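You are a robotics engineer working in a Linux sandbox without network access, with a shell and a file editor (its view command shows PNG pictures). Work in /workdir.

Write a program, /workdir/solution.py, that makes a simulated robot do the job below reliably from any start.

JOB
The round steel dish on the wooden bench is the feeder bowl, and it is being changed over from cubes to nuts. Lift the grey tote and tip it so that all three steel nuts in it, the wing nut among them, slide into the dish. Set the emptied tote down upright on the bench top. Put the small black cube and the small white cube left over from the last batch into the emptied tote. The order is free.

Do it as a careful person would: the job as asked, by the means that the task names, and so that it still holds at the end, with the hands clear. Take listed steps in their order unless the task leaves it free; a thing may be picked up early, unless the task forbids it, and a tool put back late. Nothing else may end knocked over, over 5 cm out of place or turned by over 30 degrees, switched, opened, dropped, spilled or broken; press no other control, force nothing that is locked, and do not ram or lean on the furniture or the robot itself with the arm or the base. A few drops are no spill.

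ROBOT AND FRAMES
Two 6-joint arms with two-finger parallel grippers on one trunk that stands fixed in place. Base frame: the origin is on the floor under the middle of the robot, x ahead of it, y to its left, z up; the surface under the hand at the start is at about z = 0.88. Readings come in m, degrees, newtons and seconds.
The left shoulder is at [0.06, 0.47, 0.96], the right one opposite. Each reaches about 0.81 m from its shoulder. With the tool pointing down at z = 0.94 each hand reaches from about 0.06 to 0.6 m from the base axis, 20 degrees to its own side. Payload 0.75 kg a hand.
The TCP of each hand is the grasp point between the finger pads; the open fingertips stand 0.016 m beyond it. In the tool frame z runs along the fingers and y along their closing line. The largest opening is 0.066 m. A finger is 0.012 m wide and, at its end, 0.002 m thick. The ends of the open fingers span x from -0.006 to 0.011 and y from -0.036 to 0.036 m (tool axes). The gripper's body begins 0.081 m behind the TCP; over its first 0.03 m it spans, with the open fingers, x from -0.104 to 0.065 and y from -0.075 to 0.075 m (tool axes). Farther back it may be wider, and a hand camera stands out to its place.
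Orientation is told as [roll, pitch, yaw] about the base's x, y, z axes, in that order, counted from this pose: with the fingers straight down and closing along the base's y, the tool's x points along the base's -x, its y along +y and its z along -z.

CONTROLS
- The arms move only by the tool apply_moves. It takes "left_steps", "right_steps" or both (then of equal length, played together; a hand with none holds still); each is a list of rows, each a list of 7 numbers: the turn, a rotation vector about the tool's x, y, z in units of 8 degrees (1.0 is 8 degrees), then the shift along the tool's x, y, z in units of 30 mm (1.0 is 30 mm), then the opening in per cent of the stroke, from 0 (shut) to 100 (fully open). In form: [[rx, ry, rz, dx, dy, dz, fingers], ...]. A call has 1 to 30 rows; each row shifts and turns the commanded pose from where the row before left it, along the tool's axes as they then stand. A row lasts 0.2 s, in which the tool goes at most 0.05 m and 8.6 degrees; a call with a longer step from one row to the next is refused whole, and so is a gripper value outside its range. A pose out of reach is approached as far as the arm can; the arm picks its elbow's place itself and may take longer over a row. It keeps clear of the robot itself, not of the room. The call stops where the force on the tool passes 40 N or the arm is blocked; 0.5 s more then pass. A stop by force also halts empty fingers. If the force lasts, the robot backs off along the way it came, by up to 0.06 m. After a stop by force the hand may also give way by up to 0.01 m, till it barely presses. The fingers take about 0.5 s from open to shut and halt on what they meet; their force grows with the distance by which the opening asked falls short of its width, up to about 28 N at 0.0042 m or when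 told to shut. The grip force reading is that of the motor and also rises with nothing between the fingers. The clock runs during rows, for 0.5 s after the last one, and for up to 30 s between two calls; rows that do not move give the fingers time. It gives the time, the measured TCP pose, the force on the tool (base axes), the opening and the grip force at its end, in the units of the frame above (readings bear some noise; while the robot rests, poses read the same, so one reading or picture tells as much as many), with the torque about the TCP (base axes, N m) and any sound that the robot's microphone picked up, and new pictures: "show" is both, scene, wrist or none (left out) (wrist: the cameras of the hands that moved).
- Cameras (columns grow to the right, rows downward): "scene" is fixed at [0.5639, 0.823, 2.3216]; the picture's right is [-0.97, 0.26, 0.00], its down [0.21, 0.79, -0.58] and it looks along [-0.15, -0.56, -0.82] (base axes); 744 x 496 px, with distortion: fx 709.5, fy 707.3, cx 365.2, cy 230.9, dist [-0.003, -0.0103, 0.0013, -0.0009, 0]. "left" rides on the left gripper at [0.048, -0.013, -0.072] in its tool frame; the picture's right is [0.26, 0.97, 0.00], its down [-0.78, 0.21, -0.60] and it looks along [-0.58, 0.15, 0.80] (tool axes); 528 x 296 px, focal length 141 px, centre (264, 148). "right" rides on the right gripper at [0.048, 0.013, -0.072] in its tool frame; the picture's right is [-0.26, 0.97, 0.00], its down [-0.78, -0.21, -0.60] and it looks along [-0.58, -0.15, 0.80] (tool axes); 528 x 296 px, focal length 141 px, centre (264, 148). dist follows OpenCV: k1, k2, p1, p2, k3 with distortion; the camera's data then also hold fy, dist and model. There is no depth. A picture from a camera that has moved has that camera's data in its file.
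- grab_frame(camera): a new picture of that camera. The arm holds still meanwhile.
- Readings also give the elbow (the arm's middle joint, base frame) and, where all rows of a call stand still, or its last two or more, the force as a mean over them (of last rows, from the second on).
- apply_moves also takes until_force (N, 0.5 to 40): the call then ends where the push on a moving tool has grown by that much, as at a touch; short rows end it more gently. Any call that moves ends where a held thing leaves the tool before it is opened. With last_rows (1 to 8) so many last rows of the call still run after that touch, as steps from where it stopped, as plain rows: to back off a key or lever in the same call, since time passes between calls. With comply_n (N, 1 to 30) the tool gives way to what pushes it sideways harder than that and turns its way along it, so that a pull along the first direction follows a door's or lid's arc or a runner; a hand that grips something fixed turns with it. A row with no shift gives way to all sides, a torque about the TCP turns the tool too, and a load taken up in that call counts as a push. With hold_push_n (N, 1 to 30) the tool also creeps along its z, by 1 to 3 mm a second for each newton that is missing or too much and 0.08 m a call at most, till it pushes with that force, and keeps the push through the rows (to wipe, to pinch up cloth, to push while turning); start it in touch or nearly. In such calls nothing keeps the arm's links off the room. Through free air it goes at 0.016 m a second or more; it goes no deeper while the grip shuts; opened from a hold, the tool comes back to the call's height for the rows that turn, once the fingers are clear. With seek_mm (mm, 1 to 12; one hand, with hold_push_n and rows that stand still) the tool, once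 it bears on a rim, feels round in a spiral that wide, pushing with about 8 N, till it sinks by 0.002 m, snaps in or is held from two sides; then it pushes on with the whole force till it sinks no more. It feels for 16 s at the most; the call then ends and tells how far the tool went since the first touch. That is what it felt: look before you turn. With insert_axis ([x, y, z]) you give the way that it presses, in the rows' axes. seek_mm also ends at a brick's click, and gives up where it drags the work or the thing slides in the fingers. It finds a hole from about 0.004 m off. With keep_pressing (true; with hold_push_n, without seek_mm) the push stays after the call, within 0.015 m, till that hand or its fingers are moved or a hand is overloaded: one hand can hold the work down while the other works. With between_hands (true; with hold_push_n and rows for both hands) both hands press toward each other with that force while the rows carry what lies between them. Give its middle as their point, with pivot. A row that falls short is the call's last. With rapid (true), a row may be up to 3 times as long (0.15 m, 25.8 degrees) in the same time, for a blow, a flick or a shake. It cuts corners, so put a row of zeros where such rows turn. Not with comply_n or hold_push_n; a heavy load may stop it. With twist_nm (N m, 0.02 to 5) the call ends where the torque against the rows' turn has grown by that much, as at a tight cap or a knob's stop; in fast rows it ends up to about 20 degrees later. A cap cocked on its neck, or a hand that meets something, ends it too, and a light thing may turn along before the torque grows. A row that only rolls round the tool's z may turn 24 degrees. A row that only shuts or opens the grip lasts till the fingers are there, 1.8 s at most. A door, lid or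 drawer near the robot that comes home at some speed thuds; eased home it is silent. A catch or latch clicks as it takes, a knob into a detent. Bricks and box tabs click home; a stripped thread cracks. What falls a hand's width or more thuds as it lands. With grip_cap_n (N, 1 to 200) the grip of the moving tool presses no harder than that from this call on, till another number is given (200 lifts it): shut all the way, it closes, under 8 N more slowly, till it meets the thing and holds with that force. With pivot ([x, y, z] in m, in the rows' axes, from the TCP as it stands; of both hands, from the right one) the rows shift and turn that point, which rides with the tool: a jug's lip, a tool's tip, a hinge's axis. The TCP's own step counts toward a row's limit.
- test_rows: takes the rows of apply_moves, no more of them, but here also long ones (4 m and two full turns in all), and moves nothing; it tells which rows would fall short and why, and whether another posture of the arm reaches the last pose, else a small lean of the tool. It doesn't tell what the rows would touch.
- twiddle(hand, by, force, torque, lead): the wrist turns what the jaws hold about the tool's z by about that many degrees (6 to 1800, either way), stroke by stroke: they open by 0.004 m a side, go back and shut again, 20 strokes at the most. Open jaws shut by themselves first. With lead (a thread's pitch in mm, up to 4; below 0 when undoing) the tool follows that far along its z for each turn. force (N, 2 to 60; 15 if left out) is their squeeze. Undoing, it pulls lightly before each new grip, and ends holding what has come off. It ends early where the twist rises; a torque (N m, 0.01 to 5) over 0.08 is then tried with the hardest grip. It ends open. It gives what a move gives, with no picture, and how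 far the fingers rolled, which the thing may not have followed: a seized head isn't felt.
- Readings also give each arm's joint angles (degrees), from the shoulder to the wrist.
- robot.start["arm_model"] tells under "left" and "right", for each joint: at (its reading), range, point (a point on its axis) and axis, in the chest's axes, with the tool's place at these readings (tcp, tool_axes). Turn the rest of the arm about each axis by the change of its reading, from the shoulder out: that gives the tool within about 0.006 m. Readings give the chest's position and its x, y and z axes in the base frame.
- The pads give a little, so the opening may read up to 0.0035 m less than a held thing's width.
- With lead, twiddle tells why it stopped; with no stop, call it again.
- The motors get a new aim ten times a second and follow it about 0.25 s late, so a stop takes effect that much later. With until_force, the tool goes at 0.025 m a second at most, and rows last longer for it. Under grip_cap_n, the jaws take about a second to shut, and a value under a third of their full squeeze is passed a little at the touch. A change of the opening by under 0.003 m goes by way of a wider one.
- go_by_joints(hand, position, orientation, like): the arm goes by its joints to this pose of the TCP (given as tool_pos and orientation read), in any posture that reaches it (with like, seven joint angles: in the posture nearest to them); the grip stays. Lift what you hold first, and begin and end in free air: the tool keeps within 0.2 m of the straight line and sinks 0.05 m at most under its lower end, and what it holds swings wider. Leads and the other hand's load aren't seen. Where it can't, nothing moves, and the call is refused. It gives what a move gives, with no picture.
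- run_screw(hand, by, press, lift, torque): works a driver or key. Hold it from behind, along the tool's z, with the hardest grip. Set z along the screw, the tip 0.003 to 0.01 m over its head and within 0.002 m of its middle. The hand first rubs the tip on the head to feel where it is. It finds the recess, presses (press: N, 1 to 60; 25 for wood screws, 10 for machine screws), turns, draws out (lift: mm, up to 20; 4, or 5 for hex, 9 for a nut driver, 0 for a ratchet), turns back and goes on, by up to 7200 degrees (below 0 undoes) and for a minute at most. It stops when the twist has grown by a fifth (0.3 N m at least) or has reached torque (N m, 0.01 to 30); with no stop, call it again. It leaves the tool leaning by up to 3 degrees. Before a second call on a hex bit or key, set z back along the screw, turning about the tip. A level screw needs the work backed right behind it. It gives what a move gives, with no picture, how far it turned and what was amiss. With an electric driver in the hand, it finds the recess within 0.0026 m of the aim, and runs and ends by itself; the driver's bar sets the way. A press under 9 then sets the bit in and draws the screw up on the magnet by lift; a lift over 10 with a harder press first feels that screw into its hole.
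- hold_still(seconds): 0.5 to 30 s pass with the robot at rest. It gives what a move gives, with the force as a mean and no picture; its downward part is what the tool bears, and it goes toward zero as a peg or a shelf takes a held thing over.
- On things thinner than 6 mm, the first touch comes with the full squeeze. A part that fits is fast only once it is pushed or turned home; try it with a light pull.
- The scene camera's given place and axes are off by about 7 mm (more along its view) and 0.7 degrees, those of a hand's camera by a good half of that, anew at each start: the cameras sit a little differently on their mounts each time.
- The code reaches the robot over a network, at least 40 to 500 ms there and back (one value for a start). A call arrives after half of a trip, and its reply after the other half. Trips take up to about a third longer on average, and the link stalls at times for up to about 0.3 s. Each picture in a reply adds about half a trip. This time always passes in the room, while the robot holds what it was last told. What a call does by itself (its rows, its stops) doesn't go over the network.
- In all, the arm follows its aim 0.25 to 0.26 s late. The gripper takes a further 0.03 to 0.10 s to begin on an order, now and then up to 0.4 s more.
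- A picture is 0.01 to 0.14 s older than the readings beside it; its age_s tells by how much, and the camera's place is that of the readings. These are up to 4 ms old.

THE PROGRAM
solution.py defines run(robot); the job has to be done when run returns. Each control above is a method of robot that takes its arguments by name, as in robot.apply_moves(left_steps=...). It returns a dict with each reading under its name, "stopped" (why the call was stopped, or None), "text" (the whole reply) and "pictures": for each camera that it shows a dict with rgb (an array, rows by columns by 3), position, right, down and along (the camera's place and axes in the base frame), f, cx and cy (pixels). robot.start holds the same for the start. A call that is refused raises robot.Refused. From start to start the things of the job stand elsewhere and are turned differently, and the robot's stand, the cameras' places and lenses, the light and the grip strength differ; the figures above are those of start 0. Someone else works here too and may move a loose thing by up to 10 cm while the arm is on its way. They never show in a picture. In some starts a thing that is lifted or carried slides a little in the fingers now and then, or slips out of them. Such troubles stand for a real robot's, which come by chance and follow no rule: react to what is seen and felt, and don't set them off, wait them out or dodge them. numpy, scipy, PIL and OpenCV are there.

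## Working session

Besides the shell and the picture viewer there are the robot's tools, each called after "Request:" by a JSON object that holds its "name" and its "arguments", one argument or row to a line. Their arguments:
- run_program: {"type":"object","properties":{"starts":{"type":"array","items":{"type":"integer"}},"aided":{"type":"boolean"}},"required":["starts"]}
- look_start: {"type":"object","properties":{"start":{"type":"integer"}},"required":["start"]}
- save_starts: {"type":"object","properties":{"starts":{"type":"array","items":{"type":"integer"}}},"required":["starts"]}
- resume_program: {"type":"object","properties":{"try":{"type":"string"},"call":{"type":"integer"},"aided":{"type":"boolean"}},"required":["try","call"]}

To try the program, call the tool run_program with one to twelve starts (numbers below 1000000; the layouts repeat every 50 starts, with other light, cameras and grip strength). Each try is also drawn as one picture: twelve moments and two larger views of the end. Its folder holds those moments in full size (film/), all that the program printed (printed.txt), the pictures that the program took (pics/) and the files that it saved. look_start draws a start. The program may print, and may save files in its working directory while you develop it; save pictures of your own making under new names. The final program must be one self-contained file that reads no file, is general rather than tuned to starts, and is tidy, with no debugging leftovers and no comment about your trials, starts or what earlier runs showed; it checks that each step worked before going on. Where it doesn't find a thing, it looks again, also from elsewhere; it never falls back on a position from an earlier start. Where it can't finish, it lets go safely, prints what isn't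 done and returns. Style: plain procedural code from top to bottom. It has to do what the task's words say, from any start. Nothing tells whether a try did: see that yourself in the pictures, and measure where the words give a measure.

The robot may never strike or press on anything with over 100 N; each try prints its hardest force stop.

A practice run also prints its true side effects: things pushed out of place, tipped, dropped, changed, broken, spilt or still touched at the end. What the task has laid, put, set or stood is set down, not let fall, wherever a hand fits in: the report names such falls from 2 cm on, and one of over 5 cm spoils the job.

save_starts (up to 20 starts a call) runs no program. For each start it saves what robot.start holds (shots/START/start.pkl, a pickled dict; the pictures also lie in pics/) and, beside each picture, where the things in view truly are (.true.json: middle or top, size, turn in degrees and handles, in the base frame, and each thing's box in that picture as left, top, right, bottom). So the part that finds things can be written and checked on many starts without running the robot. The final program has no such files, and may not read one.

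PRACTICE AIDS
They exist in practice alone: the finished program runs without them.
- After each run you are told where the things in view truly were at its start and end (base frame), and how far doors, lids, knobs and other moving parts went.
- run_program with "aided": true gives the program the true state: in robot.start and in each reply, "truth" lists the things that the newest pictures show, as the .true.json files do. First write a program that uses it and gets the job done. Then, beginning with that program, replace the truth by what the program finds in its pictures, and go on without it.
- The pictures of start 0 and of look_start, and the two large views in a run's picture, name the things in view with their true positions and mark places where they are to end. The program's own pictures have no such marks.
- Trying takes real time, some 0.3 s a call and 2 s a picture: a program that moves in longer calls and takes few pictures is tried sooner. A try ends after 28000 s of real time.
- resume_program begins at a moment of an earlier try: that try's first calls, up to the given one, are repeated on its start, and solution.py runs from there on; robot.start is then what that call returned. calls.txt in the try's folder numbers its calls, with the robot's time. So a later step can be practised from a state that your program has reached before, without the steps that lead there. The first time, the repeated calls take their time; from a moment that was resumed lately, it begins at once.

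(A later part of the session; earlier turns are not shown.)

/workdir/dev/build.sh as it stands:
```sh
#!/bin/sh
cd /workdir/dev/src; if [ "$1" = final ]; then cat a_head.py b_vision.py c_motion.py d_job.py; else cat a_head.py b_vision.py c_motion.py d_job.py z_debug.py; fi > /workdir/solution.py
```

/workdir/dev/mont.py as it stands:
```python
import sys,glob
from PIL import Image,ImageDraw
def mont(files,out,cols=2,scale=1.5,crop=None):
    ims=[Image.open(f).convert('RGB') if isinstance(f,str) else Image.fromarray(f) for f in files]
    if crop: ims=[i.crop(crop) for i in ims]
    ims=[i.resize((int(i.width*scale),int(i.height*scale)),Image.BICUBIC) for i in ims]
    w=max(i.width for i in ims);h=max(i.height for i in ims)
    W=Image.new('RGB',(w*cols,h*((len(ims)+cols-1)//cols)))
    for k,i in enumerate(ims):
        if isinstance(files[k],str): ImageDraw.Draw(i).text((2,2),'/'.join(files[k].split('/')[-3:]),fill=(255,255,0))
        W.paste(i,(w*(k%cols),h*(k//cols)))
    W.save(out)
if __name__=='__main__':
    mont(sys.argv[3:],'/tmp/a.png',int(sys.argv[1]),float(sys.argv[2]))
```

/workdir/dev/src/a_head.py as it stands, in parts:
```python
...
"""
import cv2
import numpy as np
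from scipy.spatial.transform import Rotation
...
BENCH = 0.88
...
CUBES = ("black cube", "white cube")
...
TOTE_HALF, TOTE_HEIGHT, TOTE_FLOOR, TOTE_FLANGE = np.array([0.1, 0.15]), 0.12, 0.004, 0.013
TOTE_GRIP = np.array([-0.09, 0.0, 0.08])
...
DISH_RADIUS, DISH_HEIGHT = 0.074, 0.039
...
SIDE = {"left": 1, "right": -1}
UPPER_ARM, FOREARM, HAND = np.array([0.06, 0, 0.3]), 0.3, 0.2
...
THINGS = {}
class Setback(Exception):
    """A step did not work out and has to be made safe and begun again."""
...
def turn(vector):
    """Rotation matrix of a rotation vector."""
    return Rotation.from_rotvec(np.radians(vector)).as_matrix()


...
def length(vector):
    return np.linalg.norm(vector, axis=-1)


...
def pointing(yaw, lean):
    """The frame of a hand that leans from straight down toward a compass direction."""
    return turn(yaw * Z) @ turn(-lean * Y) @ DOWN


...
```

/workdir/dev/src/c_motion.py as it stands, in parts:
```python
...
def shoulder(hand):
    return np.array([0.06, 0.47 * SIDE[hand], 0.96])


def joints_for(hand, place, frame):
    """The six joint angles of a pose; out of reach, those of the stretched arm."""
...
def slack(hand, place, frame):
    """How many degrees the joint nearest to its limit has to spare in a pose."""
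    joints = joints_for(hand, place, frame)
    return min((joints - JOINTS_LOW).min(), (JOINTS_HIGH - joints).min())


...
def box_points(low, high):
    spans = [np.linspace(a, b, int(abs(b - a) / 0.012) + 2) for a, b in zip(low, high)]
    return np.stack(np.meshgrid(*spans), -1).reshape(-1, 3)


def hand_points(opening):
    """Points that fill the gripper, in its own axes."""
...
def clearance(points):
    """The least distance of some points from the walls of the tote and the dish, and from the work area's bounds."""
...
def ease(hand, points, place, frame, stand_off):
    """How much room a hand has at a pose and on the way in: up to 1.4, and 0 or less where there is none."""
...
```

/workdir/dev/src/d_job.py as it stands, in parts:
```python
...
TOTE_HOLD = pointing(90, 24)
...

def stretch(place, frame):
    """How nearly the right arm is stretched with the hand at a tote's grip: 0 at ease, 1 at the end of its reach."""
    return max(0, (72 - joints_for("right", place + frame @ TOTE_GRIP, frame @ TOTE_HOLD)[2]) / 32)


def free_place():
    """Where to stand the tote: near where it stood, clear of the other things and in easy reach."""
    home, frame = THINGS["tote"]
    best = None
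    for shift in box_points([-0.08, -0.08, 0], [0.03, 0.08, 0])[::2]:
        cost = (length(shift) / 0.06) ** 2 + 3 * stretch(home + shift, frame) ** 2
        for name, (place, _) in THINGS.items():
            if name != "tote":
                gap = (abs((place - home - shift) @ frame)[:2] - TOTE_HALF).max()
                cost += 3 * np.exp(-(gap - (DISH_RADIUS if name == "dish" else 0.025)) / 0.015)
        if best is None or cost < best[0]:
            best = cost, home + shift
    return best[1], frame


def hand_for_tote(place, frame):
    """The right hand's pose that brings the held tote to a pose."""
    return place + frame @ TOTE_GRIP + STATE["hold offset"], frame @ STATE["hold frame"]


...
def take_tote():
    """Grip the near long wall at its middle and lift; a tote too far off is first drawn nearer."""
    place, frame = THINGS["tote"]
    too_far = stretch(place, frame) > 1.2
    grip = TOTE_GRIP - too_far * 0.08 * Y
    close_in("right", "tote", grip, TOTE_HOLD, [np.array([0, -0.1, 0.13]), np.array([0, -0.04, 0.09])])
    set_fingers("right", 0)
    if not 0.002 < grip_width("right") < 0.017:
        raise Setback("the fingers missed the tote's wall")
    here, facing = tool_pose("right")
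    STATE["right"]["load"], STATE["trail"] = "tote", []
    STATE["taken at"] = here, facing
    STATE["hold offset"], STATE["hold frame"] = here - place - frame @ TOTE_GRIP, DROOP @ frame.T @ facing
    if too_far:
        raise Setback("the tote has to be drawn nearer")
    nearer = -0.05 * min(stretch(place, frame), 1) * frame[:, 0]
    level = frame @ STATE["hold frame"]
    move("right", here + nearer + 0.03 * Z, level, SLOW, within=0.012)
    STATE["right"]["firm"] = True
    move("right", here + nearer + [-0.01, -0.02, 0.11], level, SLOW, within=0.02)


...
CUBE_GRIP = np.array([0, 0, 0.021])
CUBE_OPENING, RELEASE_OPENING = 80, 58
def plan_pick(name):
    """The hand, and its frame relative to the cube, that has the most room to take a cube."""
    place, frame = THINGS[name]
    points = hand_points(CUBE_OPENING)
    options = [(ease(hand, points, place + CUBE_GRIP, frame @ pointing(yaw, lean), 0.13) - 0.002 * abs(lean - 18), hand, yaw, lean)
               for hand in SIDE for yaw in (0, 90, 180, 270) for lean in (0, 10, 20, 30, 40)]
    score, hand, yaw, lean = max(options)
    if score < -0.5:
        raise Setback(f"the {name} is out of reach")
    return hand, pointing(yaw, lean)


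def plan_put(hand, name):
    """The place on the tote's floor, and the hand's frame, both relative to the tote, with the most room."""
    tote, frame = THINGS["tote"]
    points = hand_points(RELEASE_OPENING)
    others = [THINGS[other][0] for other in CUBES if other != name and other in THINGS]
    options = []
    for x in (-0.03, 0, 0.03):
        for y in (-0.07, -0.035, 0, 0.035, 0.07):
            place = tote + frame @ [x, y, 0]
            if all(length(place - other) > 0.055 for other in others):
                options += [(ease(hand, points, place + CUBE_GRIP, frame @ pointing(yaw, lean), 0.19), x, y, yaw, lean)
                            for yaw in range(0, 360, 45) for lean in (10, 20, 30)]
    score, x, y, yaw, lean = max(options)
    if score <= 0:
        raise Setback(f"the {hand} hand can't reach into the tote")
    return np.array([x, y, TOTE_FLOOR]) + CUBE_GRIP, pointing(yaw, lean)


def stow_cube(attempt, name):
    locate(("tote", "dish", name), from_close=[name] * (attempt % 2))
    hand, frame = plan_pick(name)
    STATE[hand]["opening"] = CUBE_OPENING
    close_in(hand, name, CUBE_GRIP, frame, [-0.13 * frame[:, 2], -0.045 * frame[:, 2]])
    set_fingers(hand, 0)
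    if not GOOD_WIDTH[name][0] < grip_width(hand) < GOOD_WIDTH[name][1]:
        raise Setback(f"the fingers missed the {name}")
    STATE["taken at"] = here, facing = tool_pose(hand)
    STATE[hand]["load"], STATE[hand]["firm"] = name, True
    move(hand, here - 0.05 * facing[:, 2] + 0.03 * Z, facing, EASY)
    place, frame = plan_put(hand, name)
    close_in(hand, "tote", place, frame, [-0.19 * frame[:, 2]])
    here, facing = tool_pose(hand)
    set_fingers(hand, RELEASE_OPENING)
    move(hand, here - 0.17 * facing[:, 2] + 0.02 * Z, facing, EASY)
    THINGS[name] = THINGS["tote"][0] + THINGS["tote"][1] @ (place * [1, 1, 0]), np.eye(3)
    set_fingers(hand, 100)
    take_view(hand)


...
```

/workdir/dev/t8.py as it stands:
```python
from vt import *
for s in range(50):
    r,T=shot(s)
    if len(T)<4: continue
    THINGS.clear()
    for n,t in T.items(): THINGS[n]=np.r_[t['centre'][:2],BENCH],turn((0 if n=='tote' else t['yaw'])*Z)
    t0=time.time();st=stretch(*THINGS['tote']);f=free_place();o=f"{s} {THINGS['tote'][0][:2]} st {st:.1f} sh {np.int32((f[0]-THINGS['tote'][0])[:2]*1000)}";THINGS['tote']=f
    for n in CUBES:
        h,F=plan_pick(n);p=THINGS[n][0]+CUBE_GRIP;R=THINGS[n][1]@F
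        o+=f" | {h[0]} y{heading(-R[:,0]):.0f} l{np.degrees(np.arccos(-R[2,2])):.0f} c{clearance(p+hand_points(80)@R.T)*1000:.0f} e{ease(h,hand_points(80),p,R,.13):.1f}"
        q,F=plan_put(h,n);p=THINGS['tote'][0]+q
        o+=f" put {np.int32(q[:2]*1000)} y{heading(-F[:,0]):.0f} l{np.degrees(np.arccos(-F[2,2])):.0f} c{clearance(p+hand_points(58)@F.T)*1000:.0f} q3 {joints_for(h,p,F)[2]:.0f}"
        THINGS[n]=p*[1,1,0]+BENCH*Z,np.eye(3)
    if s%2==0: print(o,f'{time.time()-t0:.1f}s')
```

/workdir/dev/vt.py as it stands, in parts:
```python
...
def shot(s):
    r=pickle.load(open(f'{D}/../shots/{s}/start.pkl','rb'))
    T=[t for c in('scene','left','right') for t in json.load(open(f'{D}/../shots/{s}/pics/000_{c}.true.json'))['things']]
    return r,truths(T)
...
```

```bash
cd /workdir/dev; cat > t9.py <<'E'
from vt import *
r,T=shot(9)
for n,t in T.items(): THINGS[n]=np.r_[t['centre'][:2],BENCH],turn((0 if n=='tote' else t['yaw'])*Z)
print({n:v[0] for n,v in THINGS.items()})
THINGS['tote']=free_place();print(THINGS['tote'][0])
tote=THINGS['tote'][0];pts=hand_points(58)
for h in SIDE:
    o=[]
    for x in(-.03,0,.03):
        for y in np.arange(-.09,.091,.03):
            for yaw in range(0,360,15):
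                for lean in(0,10,20,30,40):
                    p=tote+[x,y,.025];F=pointing(yaw,lean)
                    if slack(h,p,F)<0: continue
                    b=p-.19*F[:,2]
                    o.append((round(ease(h,pts,p,F,.19),2),x,round(y,2),yaw,lean,int(clearance(p+pts@F.T)*1000),int(slack(h,p,F)),int(slack(h,b,F)),np.int32(joints_for(h,p,F)).tolist()))
    o.sort(reverse=True)
    for a in o[:14]: print(h,a)
E
python3 t9.py
```

```text
{'tote': array([ 0.47, -0.05,  0.88]), 'dish': array([ 0.519, -0.308,  0.88 ]), 'black cube': array([ 0.368, -0.321,  0.88 ]), 'white cube': array([0.444, 0.164, 0.88 ])}
[ 0.467 -0.05   0.88 ]
left (np.float64(0.28), 0, np.float64(0.0), 285, 30, 8, 13, 24, [-48, 50, 43, -15, 59, 31])
left (np.float64(0.24), 0.03, np.float64(0.03), 330, 30, 6, 18, 29, [-51, 48, 48, 12, 55, -26])
left (np.float64(0.23), 0.03, np.float64(0.0), 315, 30, 7, 6, 25, [-50, 54, 36, 3, 59, -6])
left (np.float64(0.15), 0.03, np.float64(0.06), 0, 30, 4, 13, 6, [-53, 51, 43, 25, 68, -59])
left (np.float64(0.14), 0.03, np.float64(-0.03), 300, 40, 4, 12, 37, [-49, 53, 42, -9, 44, 14])
left (np.float64(0.06), 0.03, np.float64(0.03), 345, 30, 1, 9, 15, [-53, 53, 39, 20, 64, -43])
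left (np.float64(0.03), 0.03, np.float64(0.03), 315, 30, 0, 20, 34, [-48, 46, 51, 2, 51, -4])
left (np.float64(0.0), 0.03, np.float64(0.09), 345, 40, 0, 30, 47, [-51, 36, 75, 36, 40, -58])
left (np.float64(0.0), 0.03, np.float64(0.09), 345, 30, 0, 27, 37, [-49, 39, 64, 21, 52, -44])
left (np.float64(0.0), 0.03, np.float64(0.09), 345, 20, 0, 20, 7, [-48, 45, 50, 11, 66, -36])
left (np.float64(0.0), 0.03, np.float64(0.09), 330, 40, 0, 20, 34, [-48, 33, 80, 23, 30, -35])
left (np.float64(0.0), 0.03, np.float64(0.09), 330, 30, 0, 29, 45, [-47, 37, 69, 12, 45, -23])
left (np.float64(0.0), 0.03, np.float64(0.09), 330, 20, 0, 23, 17, [-46, 43, 54, 6, 62, -18])
left (np.float64(0.0), 0.03, np.float64(0.09), 315, 40, 0, 15, 29, [-44, 32, 81, 0, 25, 1])
right (np.float64(0.95), 0, np.float64(0.03), 90, 30, 24, 25, 27, [40, 41, 61, 26, 59, -59])
right (np.float64(0.92), 0, np.float64(0.06), 90, 40, 24, 23, 40, [40, 43, 62, 37, 52, -66])
right (np.float64(0.85), 0, np.float64(0.06), 90, 30, 24, 20, 20, [43, 46, 51, 24, 62, -54])
right (np.float64(0.81), 0, np.float64(0.09), 90, 40, 24, 18, 34, [43, 48, 52, 35, 54, -61])
right (np.float64(0.56), 0.03, np.float64(-0.06), 0, 20, 14, 31, 23, [44, 35, 68, -15, 61, 50])
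right (np.float64(0.52), 0.03, np.float64(-0.03), 15, 20, 13, 28, 24, [45, 38, 64, -11, 60, 34])
right (np.float64(0.52), 0, np.float64(0.0), 90, 30, 24, 29, 33, [38, 37, 68, 27, 57, -63])
right (np.float64(0.48), 0.03, np.float64(-0.03), 0, 20, 15, 26, 12, [46, 40, 59, -15, 66, 51])
right (np.float64(0.47), 0, np.float64(0.0), 75, 20, 12, 28, 23, [42, 38, 64, 12, 61, -37])
right (np.float64(0.46), 0.03, np.float64(0.0), 15, 20, 13, 23, 12, [47, 43, 54, -11, 65, 35])
right (np.float64(0.43), 0.03, np.float64(-0.03), 30, 20, 10, 30, 29, [43, 36, 67, -5, 56, 15])
right (np.float64(0.42), 0, np.float64(0.03), 75, 20, 12, 23, 13, [44, 43, 54, 11, 64, -33])
right (np.float64(0.42), 0, np.float64(0.0), 90, 20, 24, 25, 9, [40, 41, 59, 16, 67, -53])
right (np.float64(0.39), 0.03, np.float64(0.0), 30, 20, 10, 25, 20, [45, 41, 58, -6, 60, 17])
```

```bash
cd /workdir/dev; python3 - <<'E'
import re
p='src/d_job.py';s=open(p).read()
old=s[s.index('def free_place():'):s.index('def hand_for_tote')]
new='''def free_place():
    """Where to stand the tote: near where it stood, clear of the other things and in easy reach of both hands."""
    home, frame = THINGS["tote"]
    best = None
    for shift in box_points([-0.06, -0.08, 0], [0.025, 0.08, 0])[::2]:
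        cost = (length(shift) / 0.08) ** 2 + 3 * stretch("right", home + shift + frame @ TOTE_GRIP, frame @ TOTE_HOLD) ** 2
        for hand, side in SIDE.items():
            cost += 3 * stretch(hand, home + shift - 0.01 * side * Y, frame @ pointing(-90 * side, 35)) ** 2
        for name, (place, _) in THINGS.items():
            if name != "tote" and not in_tote(place):
                gap = (abs((place - home - shift) @ frame)[:2] - TOTE_HALF).max()
                cost += 3 * np.exp(-(gap - (DISH_RADIUS if name == "dish" else 0.025)) / 0.015)
        if best is None or cost < best[0]:
            best = cost, home + shift
    return best[1], frame


'''
s=s.replace(old,new)
old=s[s.index('def stretch('):s.index('def free_place')]
new='''def stretch(hand, place, frame):
    """How nearly an arm is stretched in a pose: 0 at ease, 1 near the end of its reach."""
    return max(0, (length(place - HAND * frame[:, 2] - shoulder(hand)) - 0.525) / 0.06)


def in_tote(place):
    return (abs((place - THINGS["tote"][0]) @ THINGS["tote"][1])[:2] < TOTE_HALF - TOTE_FLANGE).all()


'''
s=s.replace(old,new)
s=s.replace('''    too_far = stretch(place, frame) > 1.2
''','''    far = stretch("right", place + frame @ TOTE_GRIP, frame @ TOTE_HOLD)
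    too_far = far > 1.15
''').replace('min(stretch(place, frame), 1)','min(far, 1)')
old=s[s.index('def plan_put('):s.index('def stow_cube')]
new='''def plan_put(hand, name):
    """The place on the tote's floor, and the hand's frame, both relative to the tote, with the most room."""
    tote, frame = THINGS["tote"]
    points = hand_points(RELEASE_OPENING)
    others = [THINGS[other][0] for other in CUBES if other != name and other in THINGS]
    options = [(ease(hand, points, tote + y * frame[:, 1] + CUBE_GRIP, frame @ pointing(yaw, lean), 0.19), y, yaw, lean)
               for y in np.arange(-0.06, 0.061, 0.01) for yaw in (-90, 90) for lean in (20, 25, 30, 35)
               if all(length(tote + y * frame[:, 1] - other) > 0.045 for other in others)]
    score, y, yaw, lean = max(options)
    if score <= 0:
        raise Setback(f"the {hand} hand can't reach into the tote")
    return np.array([0, y, TOTE_FLOOR]) + CUBE_GRIP, pointing(yaw, lean)


'''
s=s.replace(old,new)
open(p,'w').write(s)
p='t8.py';s=open(p).read()
s=s.replace("st=stretch(*THINGS['tote'])","st=stretch('right',THINGS['tote'][0]+TOTE_GRIP,TOTE_HOLD)").replace("if s%2==0: ","").replace(" q3 {"," e{ease(h,hand_points(58),p,F,.19):.1f} q3 {")
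open(p,'w').write(s)
E
python3 t8.py
```

```text
0 [0.42 0.  ] st 0.0 sh [  3 -11] | r y21 l30 c44 e1.2 put [ 0 10] y90 l25 c25 e1.0 q3 64 | l y-118 l30 c22 e0.5 put [  0 -49] y-90 l35 c25 e0.9 q3 54 0.1s
1 [0.42 0.  ] st 0.0 sh [ -6 -22] | r y97 l30 c53 e1.4 put [ 0 10] y90 l25 c25 e1.0 q3 70 | l y-97 l40 c34 e1.4 put [  0 -49] y-90 l35 c25 e0.9 q3 53 0.1s
2 [0.42 0.  ] st 0.0 sh [ -6 -22] | r y6 l40 c47 e1.4 put [ 0 10] y90 l25 c25 e1.0 q3 70 | l y-75 l40 c39 e1.3 put [  0 -49] y-90 l35 c25 e0.9 q3 53 0.1s
3 [0.47 0.05] st 0.8 sh [-60   0] | r y66 l30 c18 e0.6 put [ 0 -9] y90 l25 c21 e0.7 q3 54 | l y-44 l40 c8 e0.3 put [  0 -60] y-90 l35 c25 e1.0 q3 74 0.1s
4 [0.47 0.05] st 0.8 sh [-60   0] | r y-42 l10 c37 e1.4 put [ 0 -9] y90 l25 c21 e0.7 q3 54 | l y-44 l20 c38 e1.3 put [  0 -60] y-90 l35 c25 e1.0 q3 74 0.1s
5 [0.42 0.  ] st 0.0 sh [-6 11] | r y110 l20 c67 e1.4 put [ 0 10] y90 l25 c25 e0.9 q3 59 | l y-96 l20 c39 e1.4 put [  0 -49] y-90 l35 c25 e1.0 q3 65 0.1s
6 [0.42 0.  ] st 0.0 sh [ -6 -11] | r y58 l20 c26 e1.0 put [ 0 10] y90 l25 c25 e1.0 q3 67 | l y-47 l40 c14 e0.4 put [  0 -49] y-90 l35 c25 e0.9 q3 58 0.1s
7 [0.42 0.  ] st 0.0 sh [-49  11] | r y96 l20 c83 e1.4 put [ 0 10] y90 l25 c25 e1.0 q3 70 | l y-24 l20 c0 e0.0 put [  0 -39] y-90 l30 c25 e1.0 q3 73 0.1s
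8 [0.42 0.  ] st 0.0 sh [  3 -22] | r y16 l30 c34 e1.3 put [ 0 10] y90 l25 c25 e1.0 q3 67 | l y-113 l40 c24 e0.9 put [  0 -39] y-90 l35 c25 e0.9 q3 54 0.1s
9 [ 0.47 -0.05] st 0.0 sh [-60  11] | r y-38 l20 c39 e1.4 put [ 0 50] y90 l35 c25 e1.0 q3 74 | l y-96 l40 c33 e1.3 put [0 0] y-90 l25 c25 e0.8 q3 54 0.1s
10 [ 0.42 -0.05] st 0.0 sh [-17  22] | r y30 l10 c73 e1.4 put [ 0 50] y90 l35 c25 e1.0 q3 72 | l y-36 l20 c27 e1.1 put [ 0 -9] y-90 l25 c25 e0.9 q3 57 0.1s
11 [0.42 0.  ] st 0.0 sh [3 0] | r y102 l30 c31 e1.2 put [ 0 30] y90 l30 c25 e0.9 q3 59 | l y-103 l30 c18 e0.7 put [  0 -29] y-90 l30 c25 e0.9 q3 59 0.1s
12 [ 0.42 -0.05] st 0.0 sh [-28  11] | r y-3 l20 c60 e1.4 put [ 0 60] y90 l35 c25 e1.0 q3 75 | l y-42 l30 c20 e0.7 put [ 0 -9] y-90 l25 c25 e0.9 q3 56 0.2s
13 [0.47 0.  ] st 0.2 sh [-38 -11] | r y72 l30 c29 e0.9 put [ 0 30] y90 l30 c25 e0.9 q3 61 | l y-43 l20 c0 e0.0 put [  0 -29] y-90 l30 c25 e0.9 q3 53 0.1s
14 [ 0.42 -0.05] st 0.0 sh [-28   0] | r y87 l30 c53 e1.3 put [ 0 60] y90 l35 c25 e1.0 q3 78 | l y-37 l20 c0 e0.0 put [0 0] y-90 l25 c25 e0.9 q3 55 0.1s
15 [0.47 0.05] st 0.8 sh [-38 -34] | r y80 l20 c70 e1.4 put [ 0 30] y90 l30 c25 e0.9 q3 51 | l y-74 l30 c43 e1.4 put [  0 -29] y-90 l30 c25 e1.0 q3 62 0.1s
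16 [0.42 0.  ] st 0.0 sh [14  0] | r y44 l20 c14 e0.5 put [ 0 30] y90 l30 c25 e0.9 q3 56 | l y-80 l40 c39 e1.4 put [  0 -29] y-90 l30 c25 e0.9 q3 56 0.1s
17 [ 0.42 -0.05] st 0.0 sh [-28  11] | r y-52 l0 c42 e1.4 put [ 0 60] y90 l35 c25 e1.0 q3 75 | l y-91 l30 c35 e1.4 put [ 0 -9] y-90 l25 c25 e0.9 q3 56 0.2s
18 [0.42 0.  ] st 0.0 sh [ -6 -11] | r y123 l40 c14 e0.5 put [ 0 10] y90 l25 c25 e1.0 q3 67 | l y-46 l40 c13 e0.3 put [  0 -49] y-90 l35 c25 e0.9 q3 58 0.1s
19 [0.42 0.  ] st 0.0 sh [ -6 -22] | r y48 l20 c19 e0.7 put [ 0 10] y90 l25 c25 e1.0 q3 70 | l y-90 l40 c39 e1.4 put [  0 -49] y-90 l35 c25 e0.9 q3 53 0.1s
20 [0.47 0.  ] st 0.2 sh [-17 -11] | r y-39 l40 c15 e0.5 put [ 0 30] y90 l30 c25 e0.9 q3 54 | l y-58 l30 c24 e0.8 put [  0 -19] y-90 l30 c25 e0.8 q3 49 0.1s
21 [0.42 0.  ] st 0.0 sh [ -6 -22] | r y-37 l10 c49 e1.4 put [ 0 10] y90 l25 c25 e1.0 q3 70 | l y-123 l30 c27 e0.8 put [  0 -49] y-90 l35 c25 e0.9 q3 53 0.1s
22 [ 0.47 -0.05] st 0.0 sh [-60 -11] | r y31 l10 c39 e1.4 put [ 0 60] y90 l35 c25 e1.0 q3 77 | l y-51 l40 c6 e0.2 put [ 0 10] y-90 l25 c21 e0.6 q3 49 0.1s
23 [0.42 0.  ] st 0.0 sh [14  0] | r y11 l30 c43 e1.4 put [ 0 30] y90 l30 c25 e0.9 q3 56 | l y-122 l20 c17 e0.4 put [  0 -29] y-90 l30 c25 e0.9 q3 56 0.1s
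24 [0.42 0.  ] st 0.0 sh [ -6 -11] | r y81 l10 c44 e1.4 put [ 0 10] y90 l25 c25 e1.0 q3 67 | l y-125 l40 c5 e0.2 put [  0 -49] y-90 l35 c25 e0.9 q3 58 0.1s
25 [0.42 0.  ] st 0.0 sh [3 0] | r y105 l30 c36 e1.4 put [ 0 30] y90 l30 c25 e0.9 q3 59 | l y-67 l40 c26 e1.0 put [  0 -29] y-90 l30 c25 e0.9 q3 59 0.1s
27 [0.42 0.05] st 0.4 sh [-28 -11] | r y-25 l0 c33 e1.3 put [ 0 10] y90 l25 c25 e0.9 q3 56 | l y-65 l30 c41 e1.4 put [  0 -39] y-90 l30 c25 e1.0 q3 76 0.1s
28 [0.42 0.  ] st 0.0 sh [3 0] | r y94 l20 c42 e1.4 put [ 0 30] y90 l30 c25 e0.9 q3 59 | l y-75 l30 c22 e0.8 put [  0 -29] y-90 l30 c25 e0.9 q3 59 0.1s
29 [0.42 0.05] st 0.4 sh [-28 -11] | r y75 l20 c60 e1.4 put [ 0 10] y90 l25 c25 e0.9 q3 56 | l y-15 l10 c76 e1.4 put [  0 -39] y-90 l30 c25 e1.0 q3 76 0.1s
31 [ 0.42 -0.05] st 0.0 sh [-28  11] | r y-94 l0 c34 e1.4 put [ 0 60] y90 l35 c25 e1.0 q3 75 | l y-91 l40 c46 e1.4 put [ 0 -9] y-90 l25 c25 e0.9 q3 56 0.1s
32 [0.42 0.  ] st 0.0 sh [-6 11] | r y-12 l20 c60 e1.4 put [ 0 10] y90 l25 c25 e0.9 q3 59 | l y-76 l30 c40 e1.4 put [  0 -49] y-90 l35 c25 e1.0 q3 65 0.1s
33 [0.42 0.  ] st 0.0 sh [ -6 -11] | r y81 l20 c13 e0.5 put [ 0 10] y90 l25 c25 e1.0 q3 67 | l y-55 l40 c8 e0.3 put [  0 -49] y-90 l35 c25 e0.9 q3 58 0.1s
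34 [0.42 0.  ] st 0.0 sh [ -6 -11] | r y30 l20 c31 e1.1 put [ 0 10] y90 l25 c25 e1.0 q3 67 | l y-86 l40 c48 e1.4 put [  0 -49] y-90 l35 c25 e0.9 q3 58 0.1s
35 [0.47 0.05] st 0.8 sh [-49 -22] | r y101 l40 c47 e1.4 put [ 0 30] y90 l30 c25 e0.8 q3 50 | l y-57 l30 c43 e1.2 put [  0 -29] y-90 l30 c25 e1.0 q3 69 0.1s
36 [0.47 0.05] st 0.8 sh [-60 -11] | r y118 l40 c36 e1.3 put [0 0] y90 l25 c25 e0.8 q3 54 | l y-67 l40 c35 e1.3 put [  0 -49] y-90 l35 c25 e1.0 q3 74 0.1s
37 [0.42 0.  ] st 0.0 sh [14  0] | r y98 l30 c37 e1.4 put [ 0 30] y90 l30 c25 e0.9 q3 56 | l y-115 l30 c33 e1.1 put [  0 -29] y-90 l30 c25 e0.9 q3 56 0.1s
38 [0.42 0.05] st 0.4 sh [-28 -11] | r y99 l20 c36 e1.4 put [ 0 10] y90 l25 c25 e0.9 q3 56 | l y-53 l30 c19 e0.5 put [  0 -39] y-90 l30 c25 e1.0 q3 76 0.1s
39 [ 0.42 -0.05] st 0.0 sh [-28   0] | r y-18 l20 c42 e1.4 put [ 0 60] y90 l35 c25 e1.0 q3 78 | l y-33 l40 c6 e0.2 put [0 0] y-90 l25 c25 e0.9 q3 55 0.1s
40 [0.42 0.  ] st 0.0 sh [ -6 -11] | r y85 l40 c41 e1.4 put [ 0 10] y90 l25 c25 e1.0 q3 67 | l y-51 l30 c12 e0.4 put [  0 -49] y-90 l35 c25 e0.9 q3 58 0.1s
41 [ 0.42 -0.05] st 0.0 sh [-28  11] | r y26 l10 c47 e1.4 put [ 0 60] y90 l35 c25 e1.0 q3 75 | l y-70 l30 c45 e1.4 put [ 0 -9] y-90 l25 c25 e0.9 q3 56 0.1s
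42 [0.42 0.05] st 0.4 sh [-60  11] | r y51 l20 c16 e0.6 put [ 0 10] y90 l25 c25 e0.9 q3 56 | l y-97 l40 c24 e0.9 put [  0 -39] y-90 l30 c25 e1.0 q3 88 0.1s
43 [0.42 0.05] st 0.4 sh [-28 -11] | r y-32 l20 c60 e1.4 put [ 0 10] y90 l25 c25 e0.9 q3 56 | l y-59 l30 c46 e1.4 put [  0 -39] y-90 l30 c25 e1.0 q3 76 0.1s
44 [0.47 0.05] st 0.8 sh [-60 -11] | r y113 l40 c37 e1.4 put [0 0] y90 l25 c25 e0.8 q3 54 | l y-94 l40 c46 e1.4 put [  0 -49] y-90 l35 c25 e1.0 q3 74 0.1s
45 [0.42 0.  ] st 0.0 sh [ 14 -11] | r y-2 l40 c35 e1.4 put [ 0 30] y90 l30 c25 e0.9 q3 60 | l y-81 l40 c30 e1.2 put [  0 -29] y-90 l30 c25 e0.9 q3 52 0.1s
46 [0.42 0.05] st 0.4 sh [-28 -11] | r y76 l20 c22 e0.9 put [ 0 10] y90 l25 c25 e0.9 q3 56 | l y-114 l30 c30 e1.1 put [  0 -39] y-90 l30 c25 e1.0 q3 76 0.1s
47 [0.42 0.05] st 0.4 sh [-60   0] | r y121 l40 c32 e1.3 put [ 0 10] y90 l25 c25 e1.0 q3 60 | l y-125 l30 c24 e0.6 put [  0 -39] y-90 l30 c25 e1.0 q3 86 0.1s
48 [0.42 0.  ] st 0.0 sh [-6 11] | r y-22 l20 c57 e1.4 put [ 0 10] y90 l25 c25 e0.9 q3 59 | l y4 l20 c42 e1.4 put [  0 -49] y-90 l35 c25 e1.0 q3 65 0.1s
49 [0.42 0.05] st 0.4 sh [-38   0] | r y-40 l20 c53 e1.4 put [ 0 10] y90 l25 c25 e0.9 q3 54 | l y-74 l30 c51 e1.4 put [  0 -39] y-90 l30 c25 e1.0 q3 81 0.1s
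```

```bash
cd /workdir/dev; python3 - <<'E'
p='src/d_job.py';s=open(p).read()
old=s[s.index('    options = [(ease(hand, points, place + CUBE_GRIP, frame @ pointing(yaw, lean), 0.13)'):s.index('    score, hand, yaw, lean = max(options)')]
new='''    options = []
    for hand, side, askew, lean in itertools.product(SIDE, (0, 90, 180, 270), (-20, -10, 0, 10, 20), range(0, 41, 10)):
        room = ease(hand, points, place + CUBE_GRIP, frame @ pointing(side + askew, lean), 0.13)
        options.append((room - 0.002 * abs(lean - 18) - 0.0008 * askew ** 2, hand, side + askew, lean))
'''
s=s.replace(old,new)
open(p,'w').write(s)
p='src/a_head.py';s=open(p).read()
s=s.replace('import cv2\n','import itertools\n\nimport cv2\n');open(p,'w').write(s)
E
python3 t8.py | cut -c1-200 | awk '{print}' | grep -E "^(3|7|13|14|18|22|24|33|39) "; ./build.sh
```

```text
3 [0.47 0.05] st 0.8 sh [-60   0] | r y86 l40 c27 e1.0 put [ 0 -9] y90 l25 c21 e0.7 q3 54 | l y-64 l40 c26 e1.0 put [  0 -60] y-90 l35 c25 e1.0 q3 74 0.3s
7 [0.42 0.  ] st 0.0 sh [-49  11] | r y96 l20 c83 e1.4 put [ 0 10] y90 l25 c25 e1.0 q3 70 | l y-94 l40 c19 e0.7 put [  0 -39] y-90 l30 c25 e1.0 q3 73 0.3s
13 [0.47 0.  ] st 0.2 sh [-38 -11] | r y82 l40 c39 e1.1 put [ 0 30] y90 l30 c25 e0.9 q3 61 | l y-113 l40 c17 e0.6 put [  0 -29] y-90 l30 c25 e0.9 q3 53 0.3s
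14 [ 0.42 -0.05] st 0.0 sh [-28   0] | r y97 l30 c52 e1.4 put [ 0 60] y90 l35 c25 e1.0 q3 78 | l y-107 l40 c30 e1.2 put [0 0] y-90 l25 c25 e0.9 q3 55 0.3s
18 [0.42 0.  ] st 0.0 sh [ -6 -11] | r y113 l40 c25 e1.0 put [ 0 10] y90 l25 c25 e1.0 q3 67 | l y-66 l40 c30 e1.1 put [  0 -49] y-90 l35 c25 e0.9 q3 58 0.3s
22 [ 0.47 -0.05] st 0.0 sh [-60 -11] | r y31 l10 c39 e1.4 put [ 0 60] y90 l35 c25 e1.0 q3 77 | l y-71 l40 c22 e0.8 put [ 0 10] y-90 l25 c21 e0.6 q3 49 0.3s
24 [0.42 0.  ] st 0.0 sh [ -6 -11] | r y81 l10 c44 e1.4 put [ 0 10] y90 l25 c25 e1.0 q3 67 | l y-115 l40 c14 e0.6 put [  0 -49] y-90 l35 c25 e0.9 q3 58 0.3s
33 [0.42 0.  ] st 0.0 sh [ -6 -11] | r y81 l20 c13 e0.5 put [ 0 10] y90 l25 c25 e1.0 q3 67 | l y-65 l40 c17 e0.6 put [  0 -49] y-90 l35 c25 e0.9 q3 58 0.3s
39 [ 0.42 -0.05] st 0.0 sh [-28   0] | r y-18 l20 c42 e1.4 put [ 0 60] y90 l35 c25 e1.0 q3 78 | l y-103 l40 c39 e1.4 put [0 0] y-90 l25 c25 e0.9 q3 55 0.3s
```

Request:
{"name": "run_program", "arguments": {
  "starts": [0,1],
  "aided": true
}}

```text
start 0: the program ran to its end; ended at 676 s after 426 calls; force stops 0; side effects: none; picture: runs/008_start0/film.png
truly, at the start (base frame, m): grey tote middle [0.42, 0.0, 0.94], turned -90.0 degrees; steel parts dish middle [0.489, -0.269, 0.901], turned 57.0 degrees; nut middle [0.42, 0.0, 0.888], turned -90.0 degrees; wing nut middle [0.45, -0.025, 0.894], turned -90.0 degrees; nut middle [0.42, -0.05, 0.888], turned -90.0 degrees; side bench top top [0.538, -0.12, 0.88], turned -90.0 degrees; cube middle [0.241, -0.209, 0.892], turned -69.0 degrees; cube middle [0.48, 0.2, 0.892], turned -118.0 degrees; pen middle [0.318, 0.744, 0.961], turned -93.0 degrees; pen middle [0.318, 0.786, 0.961], turned -88.0 degrees; cube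 middle [0.226, 0.746, 0.897], turned -89.0 degrees; spray bottle trigger middle [0.682, 0.352, 1.105], turned to -0.0 degrees (shut 0.0, open 20.0); worn pen middle [0.318, 0.828, 0.961], turned -96.0 degrees; lid middle [0.7, -0.32, 1.09], turned -90.0 degrees; microfibre cloth middle [0.433, -0.463, 0.883], its own corners [[0.286, -0.33, 0.883], [0.297, -0.59, 0.883], [0.563, -0.586, 0.883], [0.552, -0.327, 0.886]], 100% lying open; cube middle [0.226, 0.788, 0.897], turned -91.0 degrees
truly, at the end (base frame, m): grey tote middle [0.422, 0.005, 0.94], turned -92.0 degrees; steel parts dish middle [0.489, -0.269, 0.901], turned 57.0 degrees; nut middle [0.52, -0.287, 0.898], turned 19.0 degrees; wing nut middle [0.458, -0.261, 0.904], turned 51.0 degrees; nut middle [0.535, -0.263, 0.898], turned -89.0 degrees; side bench top top [0.538, -0.12, 0.88], turned -90.0 degrees; cube middle [0.241, -0.209, 0.892], turned -69.0 degrees; cube middle [0.48, 0.2, 0.892], turned -118.0 degrees
truly, parts that move: spray bottle trigger turns from 0 (shut) to 20 (open) degrees: -0 at the start, -0 to -0 on the way, -0 at the end; second socket switch turns from -7 (shut) to 7 (open) degrees: 7 at the start, 7 to 7 on the way, 7 at the end
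Setback: the right hand can't reach [ 0.43 -0.06  1.1 ].
Setback: the right hand can't reach [ 0.43 -0.06  1.1 ].
Setback: the right hand can't reach [ 0.42 -0.06  1.1 ].
Setback: the right hand can't reach [ 0.43 -0.06  1.1 ].
Setback: the right hand can't reach [ 0.42 -0.06  1.1 ].

start 1: the program crashed; ended at 51 s after 36 calls; force stops 4, the hardest at 40 N; side effects: box is still touched; picture: runs/008_start1/film.png
truly, at the start (base frame, m): grey tote middle [0.42, 0.0, 0.94], turned -90.0 degrees; steel parts dish middle [0.496, -0.293, 0.901], turned 79.0 degrees; nut middle [0.42, 0.0, 0.888], turned -90.0 degrees; wing nut middle [0.45, -0.025, 0.894], turned -90.0 degrees; nut middle [0.42, -0.05, 0.888], turned -90.0 degrees; side bench top top [0.538, -0.12, 0.88], turned -90.0 degrees; cube middle [0.296, -0.273, 0.892], turned -173.0 degrees; cube middle [0.403, 0.182, 0.892], turned -97.0 degrees; pen middle [0.318, 0.744, 0.961], turned -93.0 degrees; pen middle [0.318, 0.786, 0.961], turned -88.0 degrees; cube middle [0.226, 0.746, 0.897], turned -89.0 degrees; spray bottle trigger middle [0.682, 0.352, 1.105], turned to -0.0 degrees (shut 0.0, open 20.0); worn pen middle [0.318, 0.828, 0.961], turned -96.0 degrees; microfibre cloth middle [0.433, -0.463, 0.883], its own corners [[0.286, -0.33, 0.883], [0.297, -0.59, 0.883], [0.563, -0.586, 0.883], [0.552, -0.327, 0.886]], 100% lying open; cube middle [0.226, 0.788, 0.897], turned -91.0 degrees; lid middle [0.7, -0.32, 1.09], turned -90.0 degrees
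truly, at the end (base frame, m): grey tote middle [0.393, -0.023, 0.94], turned -89.0 degrees; steel parts dish middle [0.496, -0.293, 0.901], turned 79.0 degrees; nut middle [0.431, -0.024, 0.888], turned -90.0 degrees; wing nut middle [0.472, -0.05, 0.894], turned -85.0 degrees; nut middle [0.471, -0.076, 0.888], turned -89.0 degrees; side bench top top [0.538, -0.12, 0.88], turned -90.0 degrees; cube middle [0.296, -0.273, 0.892], turned -173.0 degrees; cube middle [0.403, 0.182, 0.892], turned -97.0 degrees; exercise card middle [0.6, 0.03, 0.88], turned -96.0 degrees; ink pad middle [0.73, -0.07, 0.888], turned -90.0 degrees
truly, parts that move: spray bottle trigger turns from 0 (shut) to 20 (open) degrees: -0 at the start, -0 to -0 on the way, -0 at the end
Setback: the tote slipped.
Setback: the right arm is blocked.
Setback: the right arm is blocked.
Setback: the right arm is blocked.
Setback: the right arm is blocked.
Traceback (most recent call last):
  File "solution.py", line 863, in run
    try: _run(_Proxy(robot))
         ~~~~^^^^^^^^^^^^^^^
  File "solution.py", line 822, in run
    let_go()
    ~~~~~~^^
  File "solution.py", line 789, in let_go
    set_tote_down()
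    ~~~~~~~~~~~~~^^
  File "solution.py", line 706, in set_tote_down
    move("right", place - 0.002 * Z, facing, SLOW, within=0.008)
    ~~~~^^^^^^^^^^^^^^^^^^^^^^^^^^^^^^^^^^^^^^^^^^^^^^^^^^^^^^^^
  File "solution.py", line 834, in g
    try: r=f(*a,**k)
           ~^^^^^^^^
  File "solution.py", line 392, in move
    raise Setback(f"the {hand} arm is blocked")
<run_path>.Setback: the right arm is blocked
```

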